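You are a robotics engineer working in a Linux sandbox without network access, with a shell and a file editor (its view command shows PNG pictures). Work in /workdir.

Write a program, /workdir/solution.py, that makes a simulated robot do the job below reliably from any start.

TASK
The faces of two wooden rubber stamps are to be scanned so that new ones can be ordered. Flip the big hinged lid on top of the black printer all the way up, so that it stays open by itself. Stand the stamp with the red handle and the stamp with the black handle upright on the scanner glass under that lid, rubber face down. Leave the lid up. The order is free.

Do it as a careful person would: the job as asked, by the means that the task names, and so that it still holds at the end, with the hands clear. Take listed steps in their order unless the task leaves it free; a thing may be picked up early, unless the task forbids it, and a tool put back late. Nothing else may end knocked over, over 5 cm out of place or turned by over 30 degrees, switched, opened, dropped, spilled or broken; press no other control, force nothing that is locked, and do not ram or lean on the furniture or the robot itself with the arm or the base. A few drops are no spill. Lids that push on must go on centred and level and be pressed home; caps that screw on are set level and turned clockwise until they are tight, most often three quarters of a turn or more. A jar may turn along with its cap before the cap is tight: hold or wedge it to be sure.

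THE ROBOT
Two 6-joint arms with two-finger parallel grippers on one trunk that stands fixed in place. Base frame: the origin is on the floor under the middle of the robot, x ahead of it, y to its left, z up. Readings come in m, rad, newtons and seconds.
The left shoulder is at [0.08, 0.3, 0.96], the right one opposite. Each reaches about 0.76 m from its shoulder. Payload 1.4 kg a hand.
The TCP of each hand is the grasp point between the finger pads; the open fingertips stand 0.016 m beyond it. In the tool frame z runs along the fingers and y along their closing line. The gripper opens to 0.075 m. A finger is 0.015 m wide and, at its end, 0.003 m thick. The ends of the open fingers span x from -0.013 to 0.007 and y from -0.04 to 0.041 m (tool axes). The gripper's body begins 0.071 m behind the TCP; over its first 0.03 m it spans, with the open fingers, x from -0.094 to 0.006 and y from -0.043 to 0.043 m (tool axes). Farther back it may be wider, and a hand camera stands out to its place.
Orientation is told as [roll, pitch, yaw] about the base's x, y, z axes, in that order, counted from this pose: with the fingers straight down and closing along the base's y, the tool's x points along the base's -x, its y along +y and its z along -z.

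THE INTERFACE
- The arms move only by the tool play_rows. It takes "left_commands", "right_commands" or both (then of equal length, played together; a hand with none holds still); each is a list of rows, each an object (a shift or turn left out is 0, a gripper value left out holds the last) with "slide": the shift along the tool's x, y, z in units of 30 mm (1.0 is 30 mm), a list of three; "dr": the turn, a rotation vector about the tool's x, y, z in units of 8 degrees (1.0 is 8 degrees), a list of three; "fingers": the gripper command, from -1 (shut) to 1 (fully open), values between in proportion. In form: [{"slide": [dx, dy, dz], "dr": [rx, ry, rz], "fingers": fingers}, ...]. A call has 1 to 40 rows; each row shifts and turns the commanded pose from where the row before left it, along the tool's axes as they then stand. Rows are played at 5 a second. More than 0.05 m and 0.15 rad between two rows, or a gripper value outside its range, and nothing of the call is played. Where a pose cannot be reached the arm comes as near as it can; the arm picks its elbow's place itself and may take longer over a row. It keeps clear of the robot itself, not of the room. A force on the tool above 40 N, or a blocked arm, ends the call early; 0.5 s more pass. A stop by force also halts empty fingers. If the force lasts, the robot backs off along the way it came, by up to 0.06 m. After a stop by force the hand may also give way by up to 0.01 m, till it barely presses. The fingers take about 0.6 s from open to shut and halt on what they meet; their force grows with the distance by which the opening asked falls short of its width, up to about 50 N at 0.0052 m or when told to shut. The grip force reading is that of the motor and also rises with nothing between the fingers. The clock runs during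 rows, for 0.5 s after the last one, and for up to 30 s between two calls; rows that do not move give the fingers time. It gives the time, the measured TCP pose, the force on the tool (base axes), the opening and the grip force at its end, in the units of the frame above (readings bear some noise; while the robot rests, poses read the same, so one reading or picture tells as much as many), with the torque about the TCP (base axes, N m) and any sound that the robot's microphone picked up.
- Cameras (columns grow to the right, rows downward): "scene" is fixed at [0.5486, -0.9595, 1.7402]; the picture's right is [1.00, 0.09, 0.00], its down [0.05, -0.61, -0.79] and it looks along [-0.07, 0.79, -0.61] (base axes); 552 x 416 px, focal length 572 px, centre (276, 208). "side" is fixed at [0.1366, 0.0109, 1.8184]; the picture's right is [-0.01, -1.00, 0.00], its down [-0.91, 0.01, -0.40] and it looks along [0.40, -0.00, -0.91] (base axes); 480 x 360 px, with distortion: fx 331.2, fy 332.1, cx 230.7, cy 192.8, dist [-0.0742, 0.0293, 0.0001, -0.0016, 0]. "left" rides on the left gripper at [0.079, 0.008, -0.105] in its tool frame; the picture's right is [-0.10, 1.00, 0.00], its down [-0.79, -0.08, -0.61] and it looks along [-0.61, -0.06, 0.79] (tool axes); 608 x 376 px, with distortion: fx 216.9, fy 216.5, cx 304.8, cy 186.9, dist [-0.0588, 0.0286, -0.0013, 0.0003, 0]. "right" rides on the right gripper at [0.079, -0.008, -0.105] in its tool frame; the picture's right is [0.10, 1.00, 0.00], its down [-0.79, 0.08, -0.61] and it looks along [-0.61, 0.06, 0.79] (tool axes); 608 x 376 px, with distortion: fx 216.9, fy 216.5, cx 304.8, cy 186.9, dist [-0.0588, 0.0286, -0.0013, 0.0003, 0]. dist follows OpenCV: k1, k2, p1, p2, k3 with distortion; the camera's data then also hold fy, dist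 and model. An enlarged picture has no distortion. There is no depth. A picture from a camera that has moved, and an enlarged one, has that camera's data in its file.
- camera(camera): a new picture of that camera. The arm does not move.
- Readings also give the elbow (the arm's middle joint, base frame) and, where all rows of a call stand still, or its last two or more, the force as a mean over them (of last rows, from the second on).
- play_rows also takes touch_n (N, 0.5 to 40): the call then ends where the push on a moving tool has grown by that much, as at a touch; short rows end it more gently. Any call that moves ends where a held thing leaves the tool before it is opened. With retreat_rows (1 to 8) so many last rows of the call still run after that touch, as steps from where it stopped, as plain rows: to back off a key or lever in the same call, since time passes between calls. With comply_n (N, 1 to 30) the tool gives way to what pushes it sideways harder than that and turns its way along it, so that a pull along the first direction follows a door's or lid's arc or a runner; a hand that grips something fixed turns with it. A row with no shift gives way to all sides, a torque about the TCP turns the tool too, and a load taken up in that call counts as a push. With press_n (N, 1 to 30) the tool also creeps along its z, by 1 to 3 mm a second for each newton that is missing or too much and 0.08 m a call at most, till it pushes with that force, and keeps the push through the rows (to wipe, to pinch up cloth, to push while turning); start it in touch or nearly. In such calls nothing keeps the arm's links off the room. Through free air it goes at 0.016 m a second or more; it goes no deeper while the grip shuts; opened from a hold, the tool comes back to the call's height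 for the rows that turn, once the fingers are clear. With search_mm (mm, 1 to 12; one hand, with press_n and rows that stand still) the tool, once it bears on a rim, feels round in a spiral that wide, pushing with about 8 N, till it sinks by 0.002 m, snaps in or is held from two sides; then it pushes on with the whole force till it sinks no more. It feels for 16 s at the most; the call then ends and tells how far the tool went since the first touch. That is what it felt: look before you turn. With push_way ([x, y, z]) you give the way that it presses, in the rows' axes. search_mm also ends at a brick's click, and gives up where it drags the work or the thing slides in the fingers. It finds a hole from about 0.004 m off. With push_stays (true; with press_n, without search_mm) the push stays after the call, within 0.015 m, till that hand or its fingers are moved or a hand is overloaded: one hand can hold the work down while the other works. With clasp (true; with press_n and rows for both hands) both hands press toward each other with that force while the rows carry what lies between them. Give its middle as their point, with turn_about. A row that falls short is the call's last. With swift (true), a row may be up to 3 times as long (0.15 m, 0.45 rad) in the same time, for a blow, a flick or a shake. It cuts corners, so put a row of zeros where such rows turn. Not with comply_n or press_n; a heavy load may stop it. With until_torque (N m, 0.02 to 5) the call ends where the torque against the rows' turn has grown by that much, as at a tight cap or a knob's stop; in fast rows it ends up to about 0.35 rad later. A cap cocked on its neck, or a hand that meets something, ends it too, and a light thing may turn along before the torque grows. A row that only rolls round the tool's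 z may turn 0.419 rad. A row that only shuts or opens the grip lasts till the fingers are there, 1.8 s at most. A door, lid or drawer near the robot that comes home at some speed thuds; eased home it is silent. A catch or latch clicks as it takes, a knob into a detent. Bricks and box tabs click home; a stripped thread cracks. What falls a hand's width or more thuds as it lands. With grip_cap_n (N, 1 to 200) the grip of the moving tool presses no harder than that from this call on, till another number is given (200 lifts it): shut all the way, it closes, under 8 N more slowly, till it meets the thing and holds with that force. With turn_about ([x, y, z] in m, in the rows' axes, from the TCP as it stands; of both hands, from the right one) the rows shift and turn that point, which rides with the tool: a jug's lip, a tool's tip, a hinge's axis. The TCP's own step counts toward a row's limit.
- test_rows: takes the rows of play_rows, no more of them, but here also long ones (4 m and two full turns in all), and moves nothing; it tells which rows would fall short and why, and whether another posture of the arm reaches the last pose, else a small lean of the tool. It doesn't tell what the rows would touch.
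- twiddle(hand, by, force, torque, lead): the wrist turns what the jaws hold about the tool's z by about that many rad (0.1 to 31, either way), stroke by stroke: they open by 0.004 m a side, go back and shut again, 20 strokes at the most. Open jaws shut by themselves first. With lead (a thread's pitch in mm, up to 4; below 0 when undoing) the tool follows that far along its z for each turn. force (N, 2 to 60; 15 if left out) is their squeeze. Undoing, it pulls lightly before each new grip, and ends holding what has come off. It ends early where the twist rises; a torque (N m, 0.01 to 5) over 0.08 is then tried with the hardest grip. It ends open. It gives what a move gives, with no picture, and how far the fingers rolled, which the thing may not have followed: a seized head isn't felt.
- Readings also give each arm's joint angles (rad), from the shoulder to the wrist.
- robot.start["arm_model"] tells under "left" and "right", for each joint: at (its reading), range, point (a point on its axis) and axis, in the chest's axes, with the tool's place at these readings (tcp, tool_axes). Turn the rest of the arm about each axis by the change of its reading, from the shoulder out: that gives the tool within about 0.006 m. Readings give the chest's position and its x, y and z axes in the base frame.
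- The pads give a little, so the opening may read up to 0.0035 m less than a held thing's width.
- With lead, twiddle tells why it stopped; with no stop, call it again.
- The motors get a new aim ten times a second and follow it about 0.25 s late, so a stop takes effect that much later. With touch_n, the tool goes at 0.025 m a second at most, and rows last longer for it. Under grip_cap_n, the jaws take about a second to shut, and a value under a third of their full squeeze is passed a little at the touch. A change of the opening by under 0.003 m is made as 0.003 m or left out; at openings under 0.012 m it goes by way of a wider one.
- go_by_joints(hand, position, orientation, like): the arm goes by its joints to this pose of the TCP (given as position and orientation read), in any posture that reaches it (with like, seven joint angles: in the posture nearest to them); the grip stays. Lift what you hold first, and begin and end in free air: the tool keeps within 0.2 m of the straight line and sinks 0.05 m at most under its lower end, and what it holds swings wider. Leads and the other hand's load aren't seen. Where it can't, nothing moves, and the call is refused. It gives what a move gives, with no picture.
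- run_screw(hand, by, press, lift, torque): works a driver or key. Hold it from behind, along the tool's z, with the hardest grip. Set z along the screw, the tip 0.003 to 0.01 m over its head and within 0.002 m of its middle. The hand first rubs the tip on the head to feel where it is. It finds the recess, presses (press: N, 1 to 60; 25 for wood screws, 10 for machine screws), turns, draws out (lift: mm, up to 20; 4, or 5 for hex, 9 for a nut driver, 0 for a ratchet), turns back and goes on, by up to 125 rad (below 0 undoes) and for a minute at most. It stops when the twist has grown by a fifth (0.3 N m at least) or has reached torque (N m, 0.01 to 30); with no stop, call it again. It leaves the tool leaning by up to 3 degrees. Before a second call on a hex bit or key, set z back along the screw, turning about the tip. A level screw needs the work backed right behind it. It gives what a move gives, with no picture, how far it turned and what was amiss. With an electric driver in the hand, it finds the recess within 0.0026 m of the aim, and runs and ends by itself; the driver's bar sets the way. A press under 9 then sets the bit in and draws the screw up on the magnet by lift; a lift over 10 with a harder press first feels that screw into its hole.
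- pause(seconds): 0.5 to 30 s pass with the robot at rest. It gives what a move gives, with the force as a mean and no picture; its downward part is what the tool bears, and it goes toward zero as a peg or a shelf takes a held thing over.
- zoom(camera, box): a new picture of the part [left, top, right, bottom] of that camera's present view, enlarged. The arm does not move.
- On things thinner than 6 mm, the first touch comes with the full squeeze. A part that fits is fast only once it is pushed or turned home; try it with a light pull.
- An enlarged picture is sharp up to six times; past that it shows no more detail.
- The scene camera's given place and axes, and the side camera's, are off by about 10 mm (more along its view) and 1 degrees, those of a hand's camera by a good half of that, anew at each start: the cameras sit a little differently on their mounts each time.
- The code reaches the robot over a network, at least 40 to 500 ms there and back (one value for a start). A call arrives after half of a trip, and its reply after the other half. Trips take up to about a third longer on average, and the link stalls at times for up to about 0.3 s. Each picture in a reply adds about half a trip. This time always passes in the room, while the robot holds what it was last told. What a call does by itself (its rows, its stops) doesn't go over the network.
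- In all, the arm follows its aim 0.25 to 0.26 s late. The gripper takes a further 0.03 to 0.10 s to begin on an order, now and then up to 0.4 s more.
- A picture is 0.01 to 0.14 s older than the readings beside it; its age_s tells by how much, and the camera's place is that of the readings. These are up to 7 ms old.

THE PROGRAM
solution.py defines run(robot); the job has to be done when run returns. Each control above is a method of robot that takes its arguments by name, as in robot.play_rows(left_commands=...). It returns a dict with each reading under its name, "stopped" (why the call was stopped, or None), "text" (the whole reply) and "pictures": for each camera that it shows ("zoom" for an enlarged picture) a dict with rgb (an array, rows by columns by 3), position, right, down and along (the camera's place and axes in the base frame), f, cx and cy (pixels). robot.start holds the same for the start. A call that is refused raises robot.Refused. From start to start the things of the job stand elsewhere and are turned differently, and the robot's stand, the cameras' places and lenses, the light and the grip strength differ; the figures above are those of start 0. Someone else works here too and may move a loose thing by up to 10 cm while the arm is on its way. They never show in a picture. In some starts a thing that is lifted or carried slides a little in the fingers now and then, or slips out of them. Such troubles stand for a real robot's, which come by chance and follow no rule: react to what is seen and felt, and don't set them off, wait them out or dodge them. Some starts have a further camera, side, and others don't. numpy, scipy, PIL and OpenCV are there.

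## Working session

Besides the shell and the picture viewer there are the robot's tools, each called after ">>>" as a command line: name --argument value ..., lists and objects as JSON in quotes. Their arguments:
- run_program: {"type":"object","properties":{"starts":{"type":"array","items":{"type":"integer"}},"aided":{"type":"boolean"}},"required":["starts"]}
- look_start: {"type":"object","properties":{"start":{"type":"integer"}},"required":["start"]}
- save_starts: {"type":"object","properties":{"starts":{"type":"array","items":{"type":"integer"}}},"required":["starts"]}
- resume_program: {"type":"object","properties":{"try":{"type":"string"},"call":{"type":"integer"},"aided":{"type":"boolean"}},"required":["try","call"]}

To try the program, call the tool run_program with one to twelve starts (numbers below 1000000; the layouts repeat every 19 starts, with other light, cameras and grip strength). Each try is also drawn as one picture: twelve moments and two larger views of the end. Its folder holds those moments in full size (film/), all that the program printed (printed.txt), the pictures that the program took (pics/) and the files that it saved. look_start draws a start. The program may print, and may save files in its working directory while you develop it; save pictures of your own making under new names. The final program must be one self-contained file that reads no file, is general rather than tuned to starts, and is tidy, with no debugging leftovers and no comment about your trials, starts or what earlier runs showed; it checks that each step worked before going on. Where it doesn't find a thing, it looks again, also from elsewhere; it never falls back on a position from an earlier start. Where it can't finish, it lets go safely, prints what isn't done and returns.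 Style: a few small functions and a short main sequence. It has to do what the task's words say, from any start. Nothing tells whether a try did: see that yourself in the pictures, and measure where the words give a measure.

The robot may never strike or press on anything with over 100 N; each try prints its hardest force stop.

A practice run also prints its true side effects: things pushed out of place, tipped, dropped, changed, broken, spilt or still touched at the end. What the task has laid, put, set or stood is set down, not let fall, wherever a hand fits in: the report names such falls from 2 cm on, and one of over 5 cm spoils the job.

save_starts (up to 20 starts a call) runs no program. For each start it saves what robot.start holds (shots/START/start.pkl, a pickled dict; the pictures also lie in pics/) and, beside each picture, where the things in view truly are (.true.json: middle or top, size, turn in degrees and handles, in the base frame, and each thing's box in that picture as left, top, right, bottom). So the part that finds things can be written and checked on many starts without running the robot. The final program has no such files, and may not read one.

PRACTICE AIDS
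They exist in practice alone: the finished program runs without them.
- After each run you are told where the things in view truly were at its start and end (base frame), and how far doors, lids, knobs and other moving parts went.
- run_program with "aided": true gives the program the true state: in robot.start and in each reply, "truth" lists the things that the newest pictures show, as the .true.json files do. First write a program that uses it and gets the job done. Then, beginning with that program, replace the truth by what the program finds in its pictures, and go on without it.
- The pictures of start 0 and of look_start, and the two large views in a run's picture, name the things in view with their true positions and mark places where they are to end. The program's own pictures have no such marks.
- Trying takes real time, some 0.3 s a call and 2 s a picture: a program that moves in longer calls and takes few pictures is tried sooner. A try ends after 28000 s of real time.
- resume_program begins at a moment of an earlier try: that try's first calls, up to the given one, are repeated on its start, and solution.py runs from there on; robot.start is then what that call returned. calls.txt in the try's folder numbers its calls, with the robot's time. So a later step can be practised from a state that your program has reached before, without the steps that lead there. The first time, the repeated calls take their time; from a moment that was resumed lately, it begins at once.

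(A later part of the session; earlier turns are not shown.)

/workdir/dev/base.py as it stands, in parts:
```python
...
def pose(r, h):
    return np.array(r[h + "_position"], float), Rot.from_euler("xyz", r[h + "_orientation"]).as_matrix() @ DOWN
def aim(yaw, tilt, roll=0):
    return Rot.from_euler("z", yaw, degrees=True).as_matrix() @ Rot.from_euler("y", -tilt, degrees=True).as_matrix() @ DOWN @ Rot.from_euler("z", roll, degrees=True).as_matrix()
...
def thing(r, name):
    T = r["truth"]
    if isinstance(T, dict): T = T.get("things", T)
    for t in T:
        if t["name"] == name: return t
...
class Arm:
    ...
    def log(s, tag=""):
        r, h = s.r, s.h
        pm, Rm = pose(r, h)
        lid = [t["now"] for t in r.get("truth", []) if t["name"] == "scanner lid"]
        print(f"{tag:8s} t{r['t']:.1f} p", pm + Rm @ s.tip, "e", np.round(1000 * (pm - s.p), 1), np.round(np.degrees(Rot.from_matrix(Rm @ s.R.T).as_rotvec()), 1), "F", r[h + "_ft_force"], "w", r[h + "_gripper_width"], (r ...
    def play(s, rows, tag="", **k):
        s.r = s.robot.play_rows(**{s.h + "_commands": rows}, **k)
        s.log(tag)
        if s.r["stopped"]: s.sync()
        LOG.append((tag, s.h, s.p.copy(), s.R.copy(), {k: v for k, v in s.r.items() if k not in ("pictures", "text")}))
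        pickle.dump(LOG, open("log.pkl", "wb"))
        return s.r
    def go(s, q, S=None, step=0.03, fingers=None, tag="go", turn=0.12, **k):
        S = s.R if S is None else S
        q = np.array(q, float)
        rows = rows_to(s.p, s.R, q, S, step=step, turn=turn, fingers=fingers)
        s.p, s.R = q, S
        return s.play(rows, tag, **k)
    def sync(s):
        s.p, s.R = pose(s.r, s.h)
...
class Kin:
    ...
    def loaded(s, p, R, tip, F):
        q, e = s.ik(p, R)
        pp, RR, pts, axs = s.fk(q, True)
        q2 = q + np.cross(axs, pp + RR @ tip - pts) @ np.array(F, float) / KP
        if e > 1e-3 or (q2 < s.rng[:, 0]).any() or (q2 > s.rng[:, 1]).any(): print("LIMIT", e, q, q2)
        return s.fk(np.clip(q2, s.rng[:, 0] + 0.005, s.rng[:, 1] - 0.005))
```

```bash
cd /workdir; python3 - <<'E'
s=open('/workdir/dev/base.py').read()
s=s.replace('''(r["stopped"] or "")[:70], lid)''','''(r["stopped"] or "")[:70], lid, file=open("log.txt", "a"))''')
open('/workdir/dev/base.py','w').write(s)
E
cat dev/base.py > solution.py; cat >> solution.py <<'E'
def run(robot):
    r = robot.start
    h = np.array(thing(r, "scanner lid")["handles"][0])
    A = Arm(robot, "right"); K = Kin(r, "right")
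    S = aim(0, 75, -90)
    w = 0.06
    A.tip = tip = np.array([-0.003, (w / 2 + 0.0015), 0.016])
    y = float(np.clip(-0.3 + np.sqrt(max(0, 0.58 ** 2 - (h[0] - 0.06) ** 2)), h[1] - 0.1, h[1] + 0.1))
    def at(): p, R = pose(A.r, "right"); return p + R @ tip
    def lid(): return thing(A.r, "scanner lid")["now"]
    def to(t, F=(0, 0, 0), S=S, **k): A.go(*K.loaded(np.array(t) - S @ tip, S, tip, F), **k)
    A.go([0.42, -0.2, 0.96], aim(0, 50, -45), fingers=2 * w / 0.075 - 1)
    to([h[0] + 0.02, y, 0.90])
    to([h[0] + 0.02, y, 0.825], step=0.006, tag="top")
    top = at()[2]
    to([h[0] + 0.02, y, 0.89], step=0.015)
    to([h[0] - 0.03, y, 0.88], step=0.015)
    to([h[0] - 0.025, y, top - 0.031], step=0.015)
    for k in range(8):
        t = np.array([h[0] - 0.008 + 0.004 * k, y, top - 0.031])
        to(t, step=0.003, tag="in")
        if t[0] - at()[0] > 0.005: break
    face = at()[0]
    for up in [0, 5, 8, 10, 12, 14, 16, 18, 20, 23, 26]:
        t = at(); t[1] = y
        to(t, (8, 0, up), step=0.008, tag=f"F{up}")
        if at()[2] > top + 0.003: break
    print("top", round(top, 4), "face", round(face - h[0], 4), "opened at", up, "lid", lid())
    if at()[2] < top: return
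    piv = np.array([face + 0.253, 0, top - 0.003])
    def angle():
        d = at() - piv
        return np.degrees(np.arctan2(d[2], -d[0]) + np.arcsin(0.014 / np.hypot(d[0], d[2])))
    def arc(a, rho=0.22):
        yy = np.interp(a, [20, 75], [y, max(h[1] - 0.11, -0.3)])
        a = np.radians(a)
        return [piv[0] - rho * np.cos(a) - 0.014 * np.sin(a), yy, piv[2] + rho * np.sin(a) - 0.014 * np.cos(a)]
    def tool(a): return aim(np.interp(a, [20, 80], [0, 20]), np.interp(a, [20, 80], [75, 95]), -90)
    to(arc(angle()), (3, 0, 2), step=0.012, tag="tuck")
    F = up / 2
    for k in range(25):
        a0 = angle()
        if a0 > 76: break
        a = min(a0 + 10, 80)
        to(arc(a), F * np.array([np.sin(np.radians(a)), 0, np.cos(np.radians(a))]), S=tool(a), step=0.012, tag=f"a{a:.0f}F{F:.0f}")
        F = np.clip(F + 0.3 * (a - angle()), 0, 25)
    print("arc", k, "F", round(F, 1), "angle", round(angle(), 1), lid())
    for k in range(2):
        A.play([{}] * 15, "press", press_n=float(min(25, F + 4)))
        print("press", round(angle(), 1), lid(), A.r["right_ft_force"], A.r["text"][-200:])
    A.sync()
    A.go(A.p - [0.05, 0, 0], step=0.012)
    A.go([0.45, -0.25, 1.0], aim(0, 60, 0))
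    robot.camera(camera="right")
    robot.camera(camera="scene")
E
```

```text
(no output)
```

>>> run_program --starts '[0,8,12,17]' --aided true

```text
start 0: the program ran to its end; ended at 52 s after 26 calls; force stops 0; side effects: printer lid was not taken as far as it goes; picture: runs/012_start0/film.png
truly, at the start (base frame, m): scanner lid middle [0.664, -0.07, 0.855], turned to -0.0 degrees (shut 0.0, open 88.0); paid stamp middle [0.396, 0.277, 0.754], turned -145.0 degrees; scanner glass top [0.663, -0.07, 0.842], turned -90.0 degrees; true copy stamp middle [0.481, 0.225, 0.754], turned -118.0 degrees; printer power key middle [0.561, -0.254, 0.864], slid to -0.0 (shut 0.0, open 0.002); printer copy key middle [0.587, -0.254, 0.864], slid to -0.0 (shut 0.0, open 0.002); printer test page key middle [0.613, -0.254, 0.864], slid to -0.0 (shut 0.0, open 0.002); handwritten note middle [0.545, -0.404, 0.75], its own corners [[0.452, -0.452, 0.75], [0.626, -0.471, 0.75], [0.638, -0.356, 0.75], [0.464, -0.338, 0.75]], 100% lying open; printer head cleaning key middle [0.639, -0.254, 0.864], slid to -0.0 (shut 0.0, open 0.002); printer output flap middle [0.535, -0.102, 0.787], turned to 0.0 degrees (shut 0.0, open 88.0); paper slip middle [0.424, -0.095, 0.72], its own corners [[0.415, -0.145, 0.72], [0.474, -0.08, 0.72], [0.434, -0.044, 0.72], [0.375, -0.109, 0.72]], 100% lying open; usb lead middle [0.544, -0.543, 0.768]; paper cassette middle [0.609, -0.102, 0.734], slid to 0.0 (shut 0.0, open 0.165); wad of copy paper middle [0.623, -0.102, 0.733], turned -90.0 degrees; printer plug middle [0.711, -0.421, 0.784], turned 12.0 degrees; printer cord middle [0.73, -0.338, 0.763]
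truly, at the end (base frame, m): scanner lid middle [0.667, -0.068, 0.855], turned to -0.0 degrees (shut 0.0, open 88.0); paid stamp middle [0.396, 0.277, 0.754], turned -145.0 degrees; scanner glass top [0.666, -0.069, 0.842], turned -91.0 degrees; true copy stamp middle [0.481, 0.225, 0.754], turned -118.0 degrees; printer power key middle [0.561, -0.251, 0.864], slid to -0.0 (shut 0.0, open 0.002); printer copy key middle [0.587, -0.252, 0.864], slid to -0.0 (shut 0.0, open 0.002); printer test page key middle [0.613, -0.252, 0.864], slid to -0.0 (shut 0.0, open 0.002); printer head cleaning key middle [0.639, -0.252, 0.864], slid to -0.0 (shut 0.0, open 0.002); printer output flap middle [0.538, -0.099, 0.787], turned to 0.0 degrees (shut 0.0, open 88.0); handwritten note middle [0.545, -0.404, 0.75], its own corners [[0.452, -0.452, 0.75], [0.626, -0.471, 0.75], [0.638, -0.356, 0.75], [0.464, -0.338, 0.75]], 100% lying open; paper slip middle [0.424, -0.095, 0.72], its own corners [[0.415, -0.145, 0.72], [0.474, -0.08, 0.72], [0.434, -0.044, 0.72], [0.375, -0.109, 0.72]], 100% lying open; paper cassette middle [0.612, -0.1, 0.734], slid to 0.0 (shut 0.0, open 0.165); wad of copy paper middle [0.625, -0.1, 0.733], turned -91.0 degrees; printer middle [0.684, -0.101, 0.794], turned -91.0 degrees; power strip switch middle [0.667, -0.431, 0.783], turned to 12.0 degrees (shut -12.0, open 12.0); ink port flap middle [0.791, -0.253, 0.871], turned to -0.0 degrees (shut 0.0, open 100.0)
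truly, parts that move: scanner lid turns from 0 (shut) to 88 (open) degrees: -0 at the start, -0 to -0 on the way, -0 at the end; printer power key slides from 0 (shut) to 2 (open) mm: -0 at the start, -0 to -0 on the way, -0 at the end; printer copy key slides from 0 (shut) to 2 (open) mm: -0 at the start, -0 to -0 on the way, -0 at the end; printer test page key slides from 0 (shut) to 2 (open) mm: -0 at the start, -0 to -0 on the way, -0 at the end; printer head cleaning key slides from 0 (shut) to 2 (open) mm: -0 at the start, -0 to -0 on the way, -0 at the end; printer output flap turns from 0 (shut) to 88 (open) degrees: 0 at the start, 0 to 0 on the way, 0 at the end; paper cassette slides from 0 (shut) to 165 (open) mm: 0 at the start, 0 to 0 on the way, 0 at the end; ink port flap turns from 0 (shut) to 100 (open) degrees: -0 at the start, -0 to -0 on the way, -0 at the end
top 0.8666 face -0.0034 opened at 12 lid -0.0
arc 4 F 2.5 angle 80.0 -0.0
press 89.7 -0.0 [-8.7, -2.2, 0.2] ht_elbow: [0.271, -0.2589, 1.1381]
right joints allow a turn about the tool's z of: [3.491, -0.349]
chest position: [0.0, -0.0002, 0.96]
chest axes: [[1.0, 0.0, 0.0], [0.0, 1.0, 0.0], [0.0, 0.0, 1.0]]
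press 98.8 -0.0 [-18.1, -3.6, -2.5] ight_elbow: [0.306, -0.25, 1.0871]
right joints allow a turn about the tool's z of: [1.222, -0.349]
chest position: [0.0, -0.0002, 0.96]
chest axes: [[1.0, 0.0, 0.0], [0.0, 1.0, 0.0], [0.0, 0.0, 1.0]]

start 8: the program ran to its end; ended at 50 s after 28 calls; force stops 0; side effects: printer lid was not taken as far as it goes; picture: runs/012_start8/film.png
truly, at the start (base frame, m): scanner lid middle [0.714, -0.12, 0.855], turned to -0.0 degrees (shut 0.0, open 88.0); paid stamp middle [0.433, 0.215, 0.754], turned 44.0 degrees; scanner glass top [0.713, -0.12, 0.842], turned -90.0 degrees; true copy stamp middle [0.533, 0.302, 0.754], turned 100.0 degrees; printer power key middle [0.611, -0.304, 0.864], slid to -0.0 (shut 0.0, open 0.002); paper slip middle [0.474, -0.145, 0.72], its own corners [[0.465, -0.195, 0.72], [0.524, -0.13, 0.72], [0.484, -0.094, 0.72], [0.425, -0.159, 0.72]], 100% lying open; printer copy key middle [0.637, -0.304, 0.864], slid to -0.0 (shut 0.0, open 0.002); printer output flap middle [0.585, -0.152, 0.787], turned to 0.0 degrees (shut 0.0, open 88.0); printer test page key middle [0.663, -0.304, 0.864], slid to -0.0 (shut 0.0, open 0.002); handwritten note middle [0.595, -0.454, 0.75], its own corners [[0.502, -0.502, 0.75], [0.676, -0.521, 0.75], [0.688, -0.406, 0.75], [0.514, -0.388, 0.75]], 100% lying open; printer head cleaning key middle [0.689, -0.304, 0.864], slid to -0.0 (shut 0.0, open 0.002); paper cassette middle [0.659, -0.152, 0.734], slid to 0.0 (shut 0.0, open 0.165); wad of copy paper middle [0.673, -0.152, 0.733], turned -90.0 degrees; usb lead middle [0.594, -0.593, 0.768]; printer middle [0.731, -0.152, 0.794], turned -90.0 degrees; printer cord middle [0.78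, -0.388, 0.763]
truly, at the end (base frame, m): scanner lid middle [0.717, -0.118, 0.855], turned to -0.0 degrees (shut 0.0, open 88.0); paid stamp middle [0.433, 0.215, 0.754], turned 44.0 degrees; scanner glass top [0.716, -0.119, 0.842], turned -91.0 degrees; true copy stamp middle [0.533, 0.302, 0.754], turned 100.0 degrees; printer power key middle [0.612, -0.301, 0.864], slid to -0.0 (shut 0.0, open 0.002); printer copy key middle [0.638, -0.302, 0.864], slid to -0.0 (shut 0.0, open 0.002); printer test page key middle [0.664, -0.302, 0.864], slid to -0.0 (shut 0.0, open 0.002); printer output flap middle [0.588, -0.149, 0.787], turned to 0.0 degrees (shut 0.0, open 88.0); printer head cleaning key middle [0.69, -0.303, 0.864], slid to -0.0 (shut 0.0, open 0.002); paper slip middle [0.474, -0.145, 0.72], its own corners [[0.465, -0.195, 0.72], [0.524, -0.13, 0.72], [0.484, -0.094, 0.72], [0.425, -0.159, 0.72]], 100% lying open; paper cassette middle [0.662, -0.15, 0.734], slid to 0.0 (shut 0.0, open 0.165); handwritten note middle [0.595, -0.454, 0.75], its own corners [[0.502, -0.502, 0.75], [0.676, -0.521, 0.75], [0.688, -0.406, 0.75], [0.514, -0.388, 0.75]], 100% lying open; wad of copy paper middle [0.676, -0.15, 0.733], turned -91.0 degrees; printer middle [0.734, -0.151, 0.794], turned -91.0 degrees; document folder middle [0.77, 0.19, 0.726], turned 3.0 degrees; ink port flap middle [0.842, -0.303, 0.871], turned to -0.0 degrees (shut 0.0, open 100.0)
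truly, parts that move: scanner lid turns from 0 (shut) to 88 (open) degrees: -0 at the start, -0 to -0 on the way, -0 at the end; printer power key slides from 0 (shut) to 2 (open) mm: -0 at the start, -0 to -0 on the way, -0 at the end; printer copy key slides from 0 (shut) to 2 (open) mm: -0 at the start, -0 to -0 on the way, -0 at the end; printer output flap turns from 0 (shut) to 88 (open) degrees: 0 at the start, 0 to 0 on the way, 0 at the end; printer test page key slides from 0 (shut) to 2 (open) mm: -0 at the start, -0 to -0 on the way, -0 at the end; printer head cleaning key slides from 0 (shut) to 2 (open) mm: -0 at the start, -0 to -0 on the way, -0 at the end; paper cassette slides from 0 (shut) to 165 (open) mm: 0 at the start, 0 to 0 on the way, 0 at the end; ink port flap turns from 0 (shut) to 100 (open) degrees: -0 at the start, -0 to -0 on the way, -0 at the end
top 0.8584 face 0.0057 opened at 10 lid 0.0
arc 5 F 0.7 angle 78.7 -0.0
press 86.1 -0.0 [-9.1, -1.8, -1.0] _elbow: [0.308, -0.2769, 1.0909]
right joints allow a turn about the tool's z of: [1.396, -0.349]
chest position: [0.0002, 0.0001, 0.96]
chest axes: [[1.0, 0.0, 0.0], [0.0, 1.0, 0.0], [0.0, 0.0, 1.0]]
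press 90.4 -0.0 [-2.8, 0.0, 2.7] tched; short by 0.0 m and 0.0 rad)
right joints allow a turn about the tool's z of: [0.0, -0.349]
chest position: [0.0002, 0.0001, 0.96]
chest axes: [[1.0, 0.0, 0.0], [0.0, 1.0, 0.0], [0.0, 0.0, 1.0]]

start 12: the program ran to its end; ended at 50 s after 24 calls; force stops 0; side effects: printer lid was not taken as far as it goes; picture: runs/012_start12/film.png
truly, at the start (base frame, m): scanner lid middle [0.614, -0.07, 0.855], turned to -0.0 degrees (shut 0.0, open 88.0); paid stamp middle [0.348, 0.164, 0.754], turned -153.0 degrees; scanner glass top [0.613, -0.07, 0.842], turned -90.0 degrees; true copy stamp middle [0.504, 0.362, 0.754], turned -147.0 degrees; printer power key middle [0.511, -0.254, 0.864], slid to -0.0 (shut 0.0, open 0.002); printer copy key middle [0.537, -0.254, 0.864], slid to -0.0 (shut 0.0, open 0.002); printer test page key middle [0.563, -0.254, 0.864], slid to -0.0 (shut 0.0, open 0.002); handwritten note middle [0.495, -0.404, 0.75], its own corners [[0.402, -0.452, 0.75], [0.576, -0.471, 0.75], [0.588, -0.356, 0.75], [0.414, -0.338, 0.75]], 100% lying open; printer head cleaning key middle [0.589, -0.254, 0.864], slid to -0.0 (shut 0.0, open 0.002); printer output flap middle [0.485, -0.102, 0.787], turned to 0.0 degrees (shut 0.0, open 88.0); paper slip middle [0.374, -0.095, 0.72], its own corners [[0.365, -0.145, 0.72], [0.424, -0.08, 0.72], [0.384, -0.044, 0.72], [0.325, -0.109, 0.72]], 100% lying open; power strip switch middle [0.617, -0.431, 0.783], turned to 12.0 degrees (shut -12.0, open 12.0); usb lead middle [0.494, -0.543, 0.768]; paper cassette middle [0.559, -0.102, 0.734], slid to 0.0 (shut 0.0, open 0.165); printer plug middle [0.661, -0.421, 0.784], turned 12.0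 degrees; wad of copy paper middle [0.573, -0.102, 0.733], turned -90.0 degrees
truly, at the end (base frame, m): scanner lid middle [0.617, -0.068, 0.855], turned to -0.0 degrees (shut 0.0, open 88.0); paid stamp middle [0.348, 0.164, 0.754], turned -153.0 degrees; scanner glass top [0.616, -0.069, 0.842], turned -91.0 degrees; true copy stamp middle [0.504, 0.362, 0.754], turned -147.0 degrees; printer power key middle [0.512, -0.251, 0.864], slid to -0.0 (shut 0.0, open 0.002); printer copy key middle [0.538, -0.252, 0.864], slid to -0.0 (shut 0.0, open 0.002); printer test page key middle [0.564, -0.252, 0.864], slid to -0.0 (shut 0.0, open 0.002); printer head cleaning key middle [0.59, -0.252, 0.864], slid to -0.0 (shut 0.0, open 0.002); printer output flap middle [0.488, -0.099, 0.787], turned to 0.0 degrees (shut 0.0, open 88.0); handwritten note middle [0.495, -0.404, 0.75], its own corners [[0.402, -0.452, 0.75], [0.576, -0.471, 0.75], [0.588, -0.356, 0.75], [0.414, -0.338, 0.75]], 100% lying open; ink port flap middle [0.742, -0.253, 0.871], turned to -0.0 degrees (shut 0.0, open 100.0); paper cassette middle [0.562, -0.1, 0.734], slid to 0.0 (shut 0.0, open 0.165); printer middle [0.634, -0.101, 0.794], turned -91.0 degrees; wad of copy paper middle [0.576, -0.1, 0.733], turned -91.0 degrees; paper slip middle [0.374, -0.095, 0.72], its own corners [[0.365, -0.145, 0.72], [0.424, -0.08, 0.72], [0.384, -0.044, 0.72], [0.325, -0.109, 0.72]], 100% lying open; power strip switch middle [0.617, -0.431, 0.783], turned to 12.0 degrees (shut -12.0, open 12.0)
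truly, parts that move: scanner lid turns from 0 (shut) to 88 (open) degrees: -0 at the start, -0 to -0 on the way, -0 at the end; printer power key slides from 0 (shut) to 2 (open) mm: -0 at the start, -0 to -0 on the way, -0 at the end; printer copy key slides from 0 (shut) to 2 (open) mm: -0 at the start, -0 to -0 on the way, -0 at the end; printer test page key slides from 0 (shut) to 2 (open) mm: -0 at the start, -0 to -0 on the way, -0 at the end; printer head cleaning key slides from 0 (shut) to 2 (open) mm: -0 at the start, -0 to -0 on the way, -0 at the end; printer output flap turns from 0 (shut) to 88 (open) degrees: 0 at the start, 0 to 0 on the way, 0 at the end; power strip switch turns from -12 (shut) to 12 (open) degrees: 12 at the start, 12 to 12 on the way, 12 at the end; paper cassette slides from 0 (shut) to 165 (open) mm: 0 at the start, 0 to 0 on the way, 0 at the end
top 0.8738 face -0.0115 opened at 12 lid -0.0
arc 4 F 2.1 angle 79.7 -0.0
press 89.1 -0.0 [-6.1, -1.1, -0.7] _elbow: [0.2218, -0.264, 1.1802]
right joints allow a turn about the tool's z of: [3.491, -0.349]
chest position: [0.0001, 0.0001, 0.96]
chest axes: [[1.0, 0.0, 0.0], [0.0, 1.0, 0.0], [0.0, 0.0, 1.0]]
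press 98.1 -0.0 [-2.2, -0.8, -1.4] _elbow: [0.2508, -0.2571, 1.157]
right joints allow a turn about the tool's z of: [3.491, -0.349]
chest position: [0.0001, 0.0001, 0.96]
chest axes: [[1.0, 0.0, 0.0], [0.0, 1.0, 0.0], [0.0, 0.0, 1.0]]

start 17: the program ran to its end; ended at 43 s after 25 calls; force stops 0; side effects: printer lid was not taken as far as it goes; picture: runs/012_start17/film.png
truly, at the start (base frame, m): scanner lid middle [0.714, -0.02, 0.855], turned to -0.0 degrees (shut 0.0, open 88.0); paid stamp middle [0.449, 0.249, 0.754], turned -60.0 degrees; scanner glass top [0.713, -0.02, 0.842], turned -90.0 degrees; true copy stamp middle [0.611, 0.412, 0.754], turned -62.0 degrees; printer power key middle [0.611, -0.204, 0.864], slid to -0.0 (shut 0.0, open 0.002); handwritten note middle [0.595, -0.354, 0.75], its own corners [[0.502, -0.402, 0.75], [0.676, -0.421, 0.75], [0.688, -0.306, 0.75], [0.514, -0.288, 0.75]], 100% lying open; printer copy key middle [0.637, -0.204, 0.864], slid to -0.0 (shut 0.0, open 0.002); printer test page key middle [0.663, -0.204, 0.864], slid to -0.0 (shut 0.0, open 0.002); usb lead middle [0.594, -0.493, 0.768]; printer head cleaning key middle [0.689, -0.204, 0.864], slid to -0.0 (shut 0.0, open 0.002); paper slip middle [0.474, -0.045, 0.72], its own corners [[0.465, -0.095, 0.72], [0.524, -0.03, 0.72], [0.484, 0.006, 0.72], [0.425, -0.059, 0.72]], 100% lying open; printer output flap middle [0.585, -0.052, 0.787], turned to 0.0 degrees (shut 0.0, open 88.0); calculator zero key middle [0.511, -0.587, 0.781], slid to -0.0 (shut 0.0, open 0.002); calculator point key middle [0.53, -0.59, 0.781], slid to -0.0 (shut 0.0, open 0.002); calculator double zero key middle [0.507, -0.607, 0.781], slid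 to -0.0 (shut 0.0, open 0.002); calculator all clear key middle [0.549, -0.594, 0.781], slid to -0.0 (shut 0.0, open 0.002)
truly, at the end (base frame, m): scanner lid middle [0.716, -0.019, 0.855], turned to -0.0 degrees (shut 0.0, open 88.0); paid stamp middle [0.449, 0.249, 0.754], turned -60.0 degrees; scanner glass top [0.715, -0.02, 0.842], turned -90.0 degrees; true copy stamp middle [0.611, 0.412, 0.754], turned -62.0 degrees; printer power key middle [0.613, -0.204, 0.864], slid to -0.0 (shut 0.0, open 0.002); printer copy key middle [0.639, -0.204, 0.864], slid to -0.0 (shut 0.0, open 0.002); printer test page key middle [0.665, -0.204, 0.864], slid to -0.0 (shut 0.0, open 0.002); printer head cleaning key middle [0.691, -0.204, 0.864], slid to -0.0 (shut 0.0, open 0.002); handwritten note middle [0.595, -0.354, 0.75], its own corners [[0.502, -0.402, 0.75], [0.676, -0.421, 0.75], [0.688, -0.306, 0.75], [0.514, -0.288, 0.75]], 100% lying open; printer output flap middle [0.588, -0.052, 0.787], turned to 0.0 degrees (shut 0.0, open 88.0); paper slip middle [0.474, -0.045, 0.72], its own corners [[0.465, -0.095, 0.72], [0.524, -0.03, 0.72], [0.484, 0.006, 0.72], [0.425, -0.059, 0.72]], 100% lying open; power strip switch middle [0.717, -0.381, 0.783], turned to 12.0 degrees (shut -12.0, open 12.0); paper cassette middle [0.661, -0.052, 0.734], slid to 0.0 (shut 0.0, open 0.165); printer plug middle [0.761, -0.371, 0.784], turned 12.0 degrees; wad of copy paper middle [0.675, -0.052, 0.733], turned -90.0 degrees; power strip middle [0.761, -0.371, 0.765], turned 12.0 degrees
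truly, parts that move: scanner lid turns from 0 (shut) to 88 (open) degrees: -0 at the start, -0 to 0.1 on the way, -0 at the end; printer power key slides from 0 (shut) to 2 (open) mm: -0 at the start, -0 to -0 on the way, -0 at the end; printer copy key slides from 0 (shut) to 2 (open) mm: -0 at the start, -0 to -0 on the way, -0 at the end; printer test page key slides from 0 (shut) to 2 (open) mm: -0 at the start, -0 to -0 on the way, -0 at the end; printer head cleaning key slides from 0 (shut) to 2 (open) mm: -0 at the start, -0 to -0 on the way, -0 at the end; printer output flap turns from 0 (shut) to 88 (open) degrees: 0 at the start, 0 to 0 on the way, 0 at the end; calculator zero key slides from 0 (shut) to 2 (open) mm: -0 at the start, -0 to -0 on the way, -0 at the end; calculator point key slides from 0 (shut) to 2 (open) mm: -0 at the start, -0 to -0 on the way, -0 at the end
top 0.8759 face -0.0078 opened at 14 lid -0.0
arc 3 F 4.4 angle 80.0 -0.0
press 89.6 -0.0 [-3.4, -0.9, -4.5] n: [0.0002, 0.0, 0.9601]
chest axes: [[1.0, 0.0, 0.0], [0.0, 1.0, 0.0], [0.0, 0.0, 1.0]]
stops so far: 1
stopped in row 15 (right hand): the arm was blocked; the commanded pose is now the measured one
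press 89.5 -0.0 [-14.1, -4.4, -2.2] on: [0.0002, 0.0, 0.9601]
chest axes: [[1.0, 0.0, 0.0], [0.0, 1.0, 0.0], [0.0, 0.0, 1.0]]
stops so far: 2
stopped in row 2 (right hand): the arm was blocked; the commanded pose is now the measured one
```

```bash
cd /workdir; ls; ls runs | tail -20; cat dev/base.py; echo ------; diff <(cat dev/base.py) solution.py
```

```text
dev
pics
runs
shots
solution.py
start0
tab.py
002_start0
003_start0
004_start0
005_start0
006_start0
007_start0
008_start0
009_start0
010_start0
011_start0
011_start8
012_start0
012_start12
012_start17
012_start8
import numpy as np, cv2, pickle, os
from scipy.spatial.transform import Rotation as Rot
np.set_printoptions(precision=4, suppress=True, linewidth=200)
DOWN = np.diag([-1.0, 1.0, -1.0])
def pose(r, h):
    return np.array(r[h + "_position"], float), Rot.from_euler("xyz", r[h + "_orientation"]).as_matrix() @ DOWN
def aim(yaw, tilt, roll=0):
    return Rot.from_euler("z", yaw, degrees=True).as_matrix() @ Rot.from_euler("y", -tilt, degrees=True).as_matrix() @ DOWN @ Rot.from_euler("z", roll, degrees=True).as_matrix()
def rows_to(p, R, q, S, step=0.03, turn=0.12, fingers=None):
    rv = Rot.from_matrix(R.T @ S).as_rotvec()
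    n = max(1, int(np.ceil(max(np.linalg.norm(q - p) / step, np.linalg.norm(rv) / turn))))
    rows = []
    for k in range(n):
        Rk = R @ Rot.from_rotvec(rv * k / n).as_matrix()
        row = {"slide": list(map(float, Rk.T @ (q - p) / n / 0.03)), "dr": list(map(float, np.degrees(rv) / n / 8))}
        if fingers is not None: row["fingers"] = fingers
        rows.append(row)
    return rows
def thing(r, name):
    T = r["truth"]
    if isinstance(T, dict): T = T.get("things", T)
    for t in T:
        if t["name"] == name: return t
LOG = []
class Arm:
    def __init__(s, robot, h):
        s.robot, s.h, s.r, s.tip = robot, h, robot.start, np.zeros(3)
        s.p, s.R = pose(s.r, h)
    def log(s, tag=""):
        r, h = s.r, s.h
        pm, Rm = pose(r, h)
        lid = [t["now"] for t in r.get("truth", []) if t["name"] == "scanner lid"]
        print(f"{tag:8s} t{r['t']:.1f} p", pm + Rm @ s.tip, "e", np.round(1000 * (pm - s.p), 1), np.round(np.degrees(Rot.from_matrix(Rm @ s.R.T).as_rotvec()), 1), "F", r[h + "_ft_force"], "w", r[h + "_gripper_width"], (r["stopped"] or "")[:70], lid, file=open("log.txt", "a"))
    def play(s, rows, tag="", **k):
        s.r = s.robot.play_rows(**{s.h + "_commands": rows}, **k)
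        s.log(tag)
        if s.r["stopped"]: s.sync()
        LOG.append((tag, s.h, s.p.copy(), s.R.copy(), {k: v for k, v in s.r.items() if k not in ("pictures", "text")}))
        pickle.dump(LOG, open("log.pkl", "wb"))
        return s.r
    def go(s, q, S=None, step=0.03, fingers=None, tag="go", turn=0.12, **k):
        S = s.R if S is None else S
        q = np.array(q, float)
        rows = rows_to(s.p, s.R, q, S, step=step, turn=turn, fingers=fingers)
        s.p, s.R = q, S
        return s.play(rows, tag, **k)
    def sync(s):
        s.p, s.R = pose(s.r, s.h)
J6 = [0, 1, 3, 4, 5, 6]
KP = np.array([80, 80, 80, 10, 10, 10.0])
class Kin:
    def __init__(s, start, h):
        m = start['arm_model'][h]; c = np.array(start['chest position'])
        s.at = np.array(m['at'])[J6]; s.rng = np.array(m['range'])[J6]; s.pt = np.array(m['point'])[J6] + c; s.ax = np.array(m['axis'])[J6]
        s.ax /= np.linalg.norm(s.ax, axis=1)[:, None]
        s.tcp = np.array(m['tcp']) + c; s.R = Rot.from_matrix(np.array(m['tool_axes']).T).as_matrix()
    def fk(s, q, full=False):
        R = np.eye(3); t = np.zeros(3); pts = []; axs = []
        for i in range(6):
            pts.append(R @ s.pt[i] + t); axs.append(R @ s.ax[i])
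            Ri = cv2.Rodrigues(s.ax[i] * (q[i] - s.at[i]))[0]
            t = t + R @ (s.pt[i] - Ri @ s.pt[i]); R = R @ Ri
        p = R @ s.tcp + t
        if full: return p, R @ s.R, np.array(pts), np.array(axs)
        return p, R @ s.R
    def ik(s, p, R, q=None, margin=0.0):
        q = s.at.copy() if q is None else q.copy()
        for it in range(100):
            pp, RR, pts, axs = s.fk(q, True)
            e = np.r_[p - pp, 0.2 * cv2.Rodrigues(R @ RR.T)[0].ravel()]
            if np.linalg.norm(e) < 1e-4: break
            Jm = np.vstack([np.cross(axs, pp - pts).T, 0.2 * axs.T])
            dq = Jm.T @ np.linalg.solve(Jm @ Jm.T + 1e-4 * np.eye(6), e)
            dq *= min(1, 0.4 / np.abs(dq).max())
            q = np.clip(q + dq, s.rng[:, 0] + margin, s.rng[:, 1] - margin)
        return q, np.linalg.norm(e)
    def loaded(s, p, R, tip, F):
        q, e = s.ik(p, R)
        pp, RR, pts, axs = s.fk(q, True)
        q2 = q + np.cross(axs, pp + RR @ tip - pts) @ np.array(F, float) / KP
        if e > 1e-3 or (q2 < s.rng[:, 0]).any() or (q2 > s.rng[:, 1]).any(): print("LIMIT", e, q, q2)
        return s.fk(np.clip(q2, s.rng[:, 0] + 0.005, s.rng[:, 1] - 0.005))
------
82a83,137
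> def run(robot):
>     r = robot.start
>     h = np.array(thing(r, "scanner lid")["handles"][0])
>     A = Arm(robot, "right"); K = Kin(r, "right")
>     S = aim(0, 75, -90)
>     w = 0.06
>     A.tip = tip = np.array([-0.003, (w / 2 + 0.0015), 0.016])
>     y = float(np.clip(-0.3 + np.sqrt(max(0, 0.58 ** 2 - (h[0] - 0.06) ** 2)), h[1] - 0.1, h[1] + 0.1))
>     def at(): p, R = pose(A.r, "right"); return p + R @ tip
>     def lid(): return thing(A.r, "scanner lid")["now"]
>     def to(t, F=(0, 0, 0), S=S, **k): A.go(*K.loaded(np.array(t) - S @ tip, S, tip, F), **k)
>     A.go([0.42, -0.2, 0.96], aim(0, 50, -45), fingers=2 * w / 0.075 - 1)
>     to([h[0] + 0.02, y, 0.90])
>     to([h[0] + 0.02, y, 0.825], step=0.006, tag="top")
>     top = at()[2]
>     to([h[0] + 0.02, y, 0.89], step=0.015)
>     to([h[0] - 0.03, y, 0.88], step=0.015)
>     to([h[0] - 0.025, y, top - 0.031], step=0.015)
>     for k in range(8):
>         t = np.array([h[0] - 0.008 + 0.004 * k, y, top - 0.031])
>         to(t, step=0.003, tag="in")
>         if t[0] - at()[0] > 0.005: break
>     face = at()[0]
>     for up in [0, 5, 8, 10, 12, 14, 16, 18, 20, 23, 26]:
>         t = at(); t[1] = y
>         to(t, (8, 0, up), step=0.008, tag=f"F{up}")
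>         if at()[2] > top + 0.003: break
>     print("top", round(top, 4), "face", round(face - h[0], 4), "opened at", up, "lid", lid())
>     if at()[2] < top: return
>     piv = np.array([face + 0.253, 0, top - 0.003])
>     def angle():
>         d = at() - piv
>         return np.degrees(np.arctan2(d[2], -d[0]) + np.arcsin(0.014 / np.hypot(d[0], d[2])))
>     def arc(a, rho=0.22):
>         yy = np.interp(a, [20, 75], [y, max(h[1] - 0.11, -0.3)])
>         a = np.radians(a)
>         return [piv[0] - rho * np.cos(a) - 0.014 * np.sin(a), yy, piv[2] + rho * np.sin(a) - 0.014 * np.cos(a)]
>     def tool(a): return aim(np.interp(a, [20, 80], [0, 20]), np.interp(a, [20, 80], [75, 95]), -90)
>     to(arc(angle()), (3, 0, 2), step=0.012, tag="tuck")
>     F = up / 2
>     for k in range(25):
>         a0 = angle()
>         if a0 > 76: break
>         a = min(a0 + 10, 80)
>         to(arc(a), F * np.array([np.sin(np.radians(a)), 0, np.cos(np.radians(a))]), S=tool(a), step=0.012, tag=f"a{a:.0f}F{F:.0f}")
>         F = np.clip(F + 0.3 * (a - angle()), 0, 25)
>     print("arc", k, "F", round(F, 1), "angle", round(angle(), 1), lid())
>     for k in range(2):
>         A.play([{}] * 15, "press", press_n=float(min(25, F + 4)))
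>         print("press", round(angle(), 1), lid(), A.r["right_ft_force"], A.r["text"][-200:])
>     A.sync()
>     A.go(A.p - [0.05, 0, 0], step=0.012)
>     A.go([0.45, -0.25, 1.0], aim(0, 60, 0))
>     robot.camera(camera="right")
>     robot.camera(camera="scene")
```

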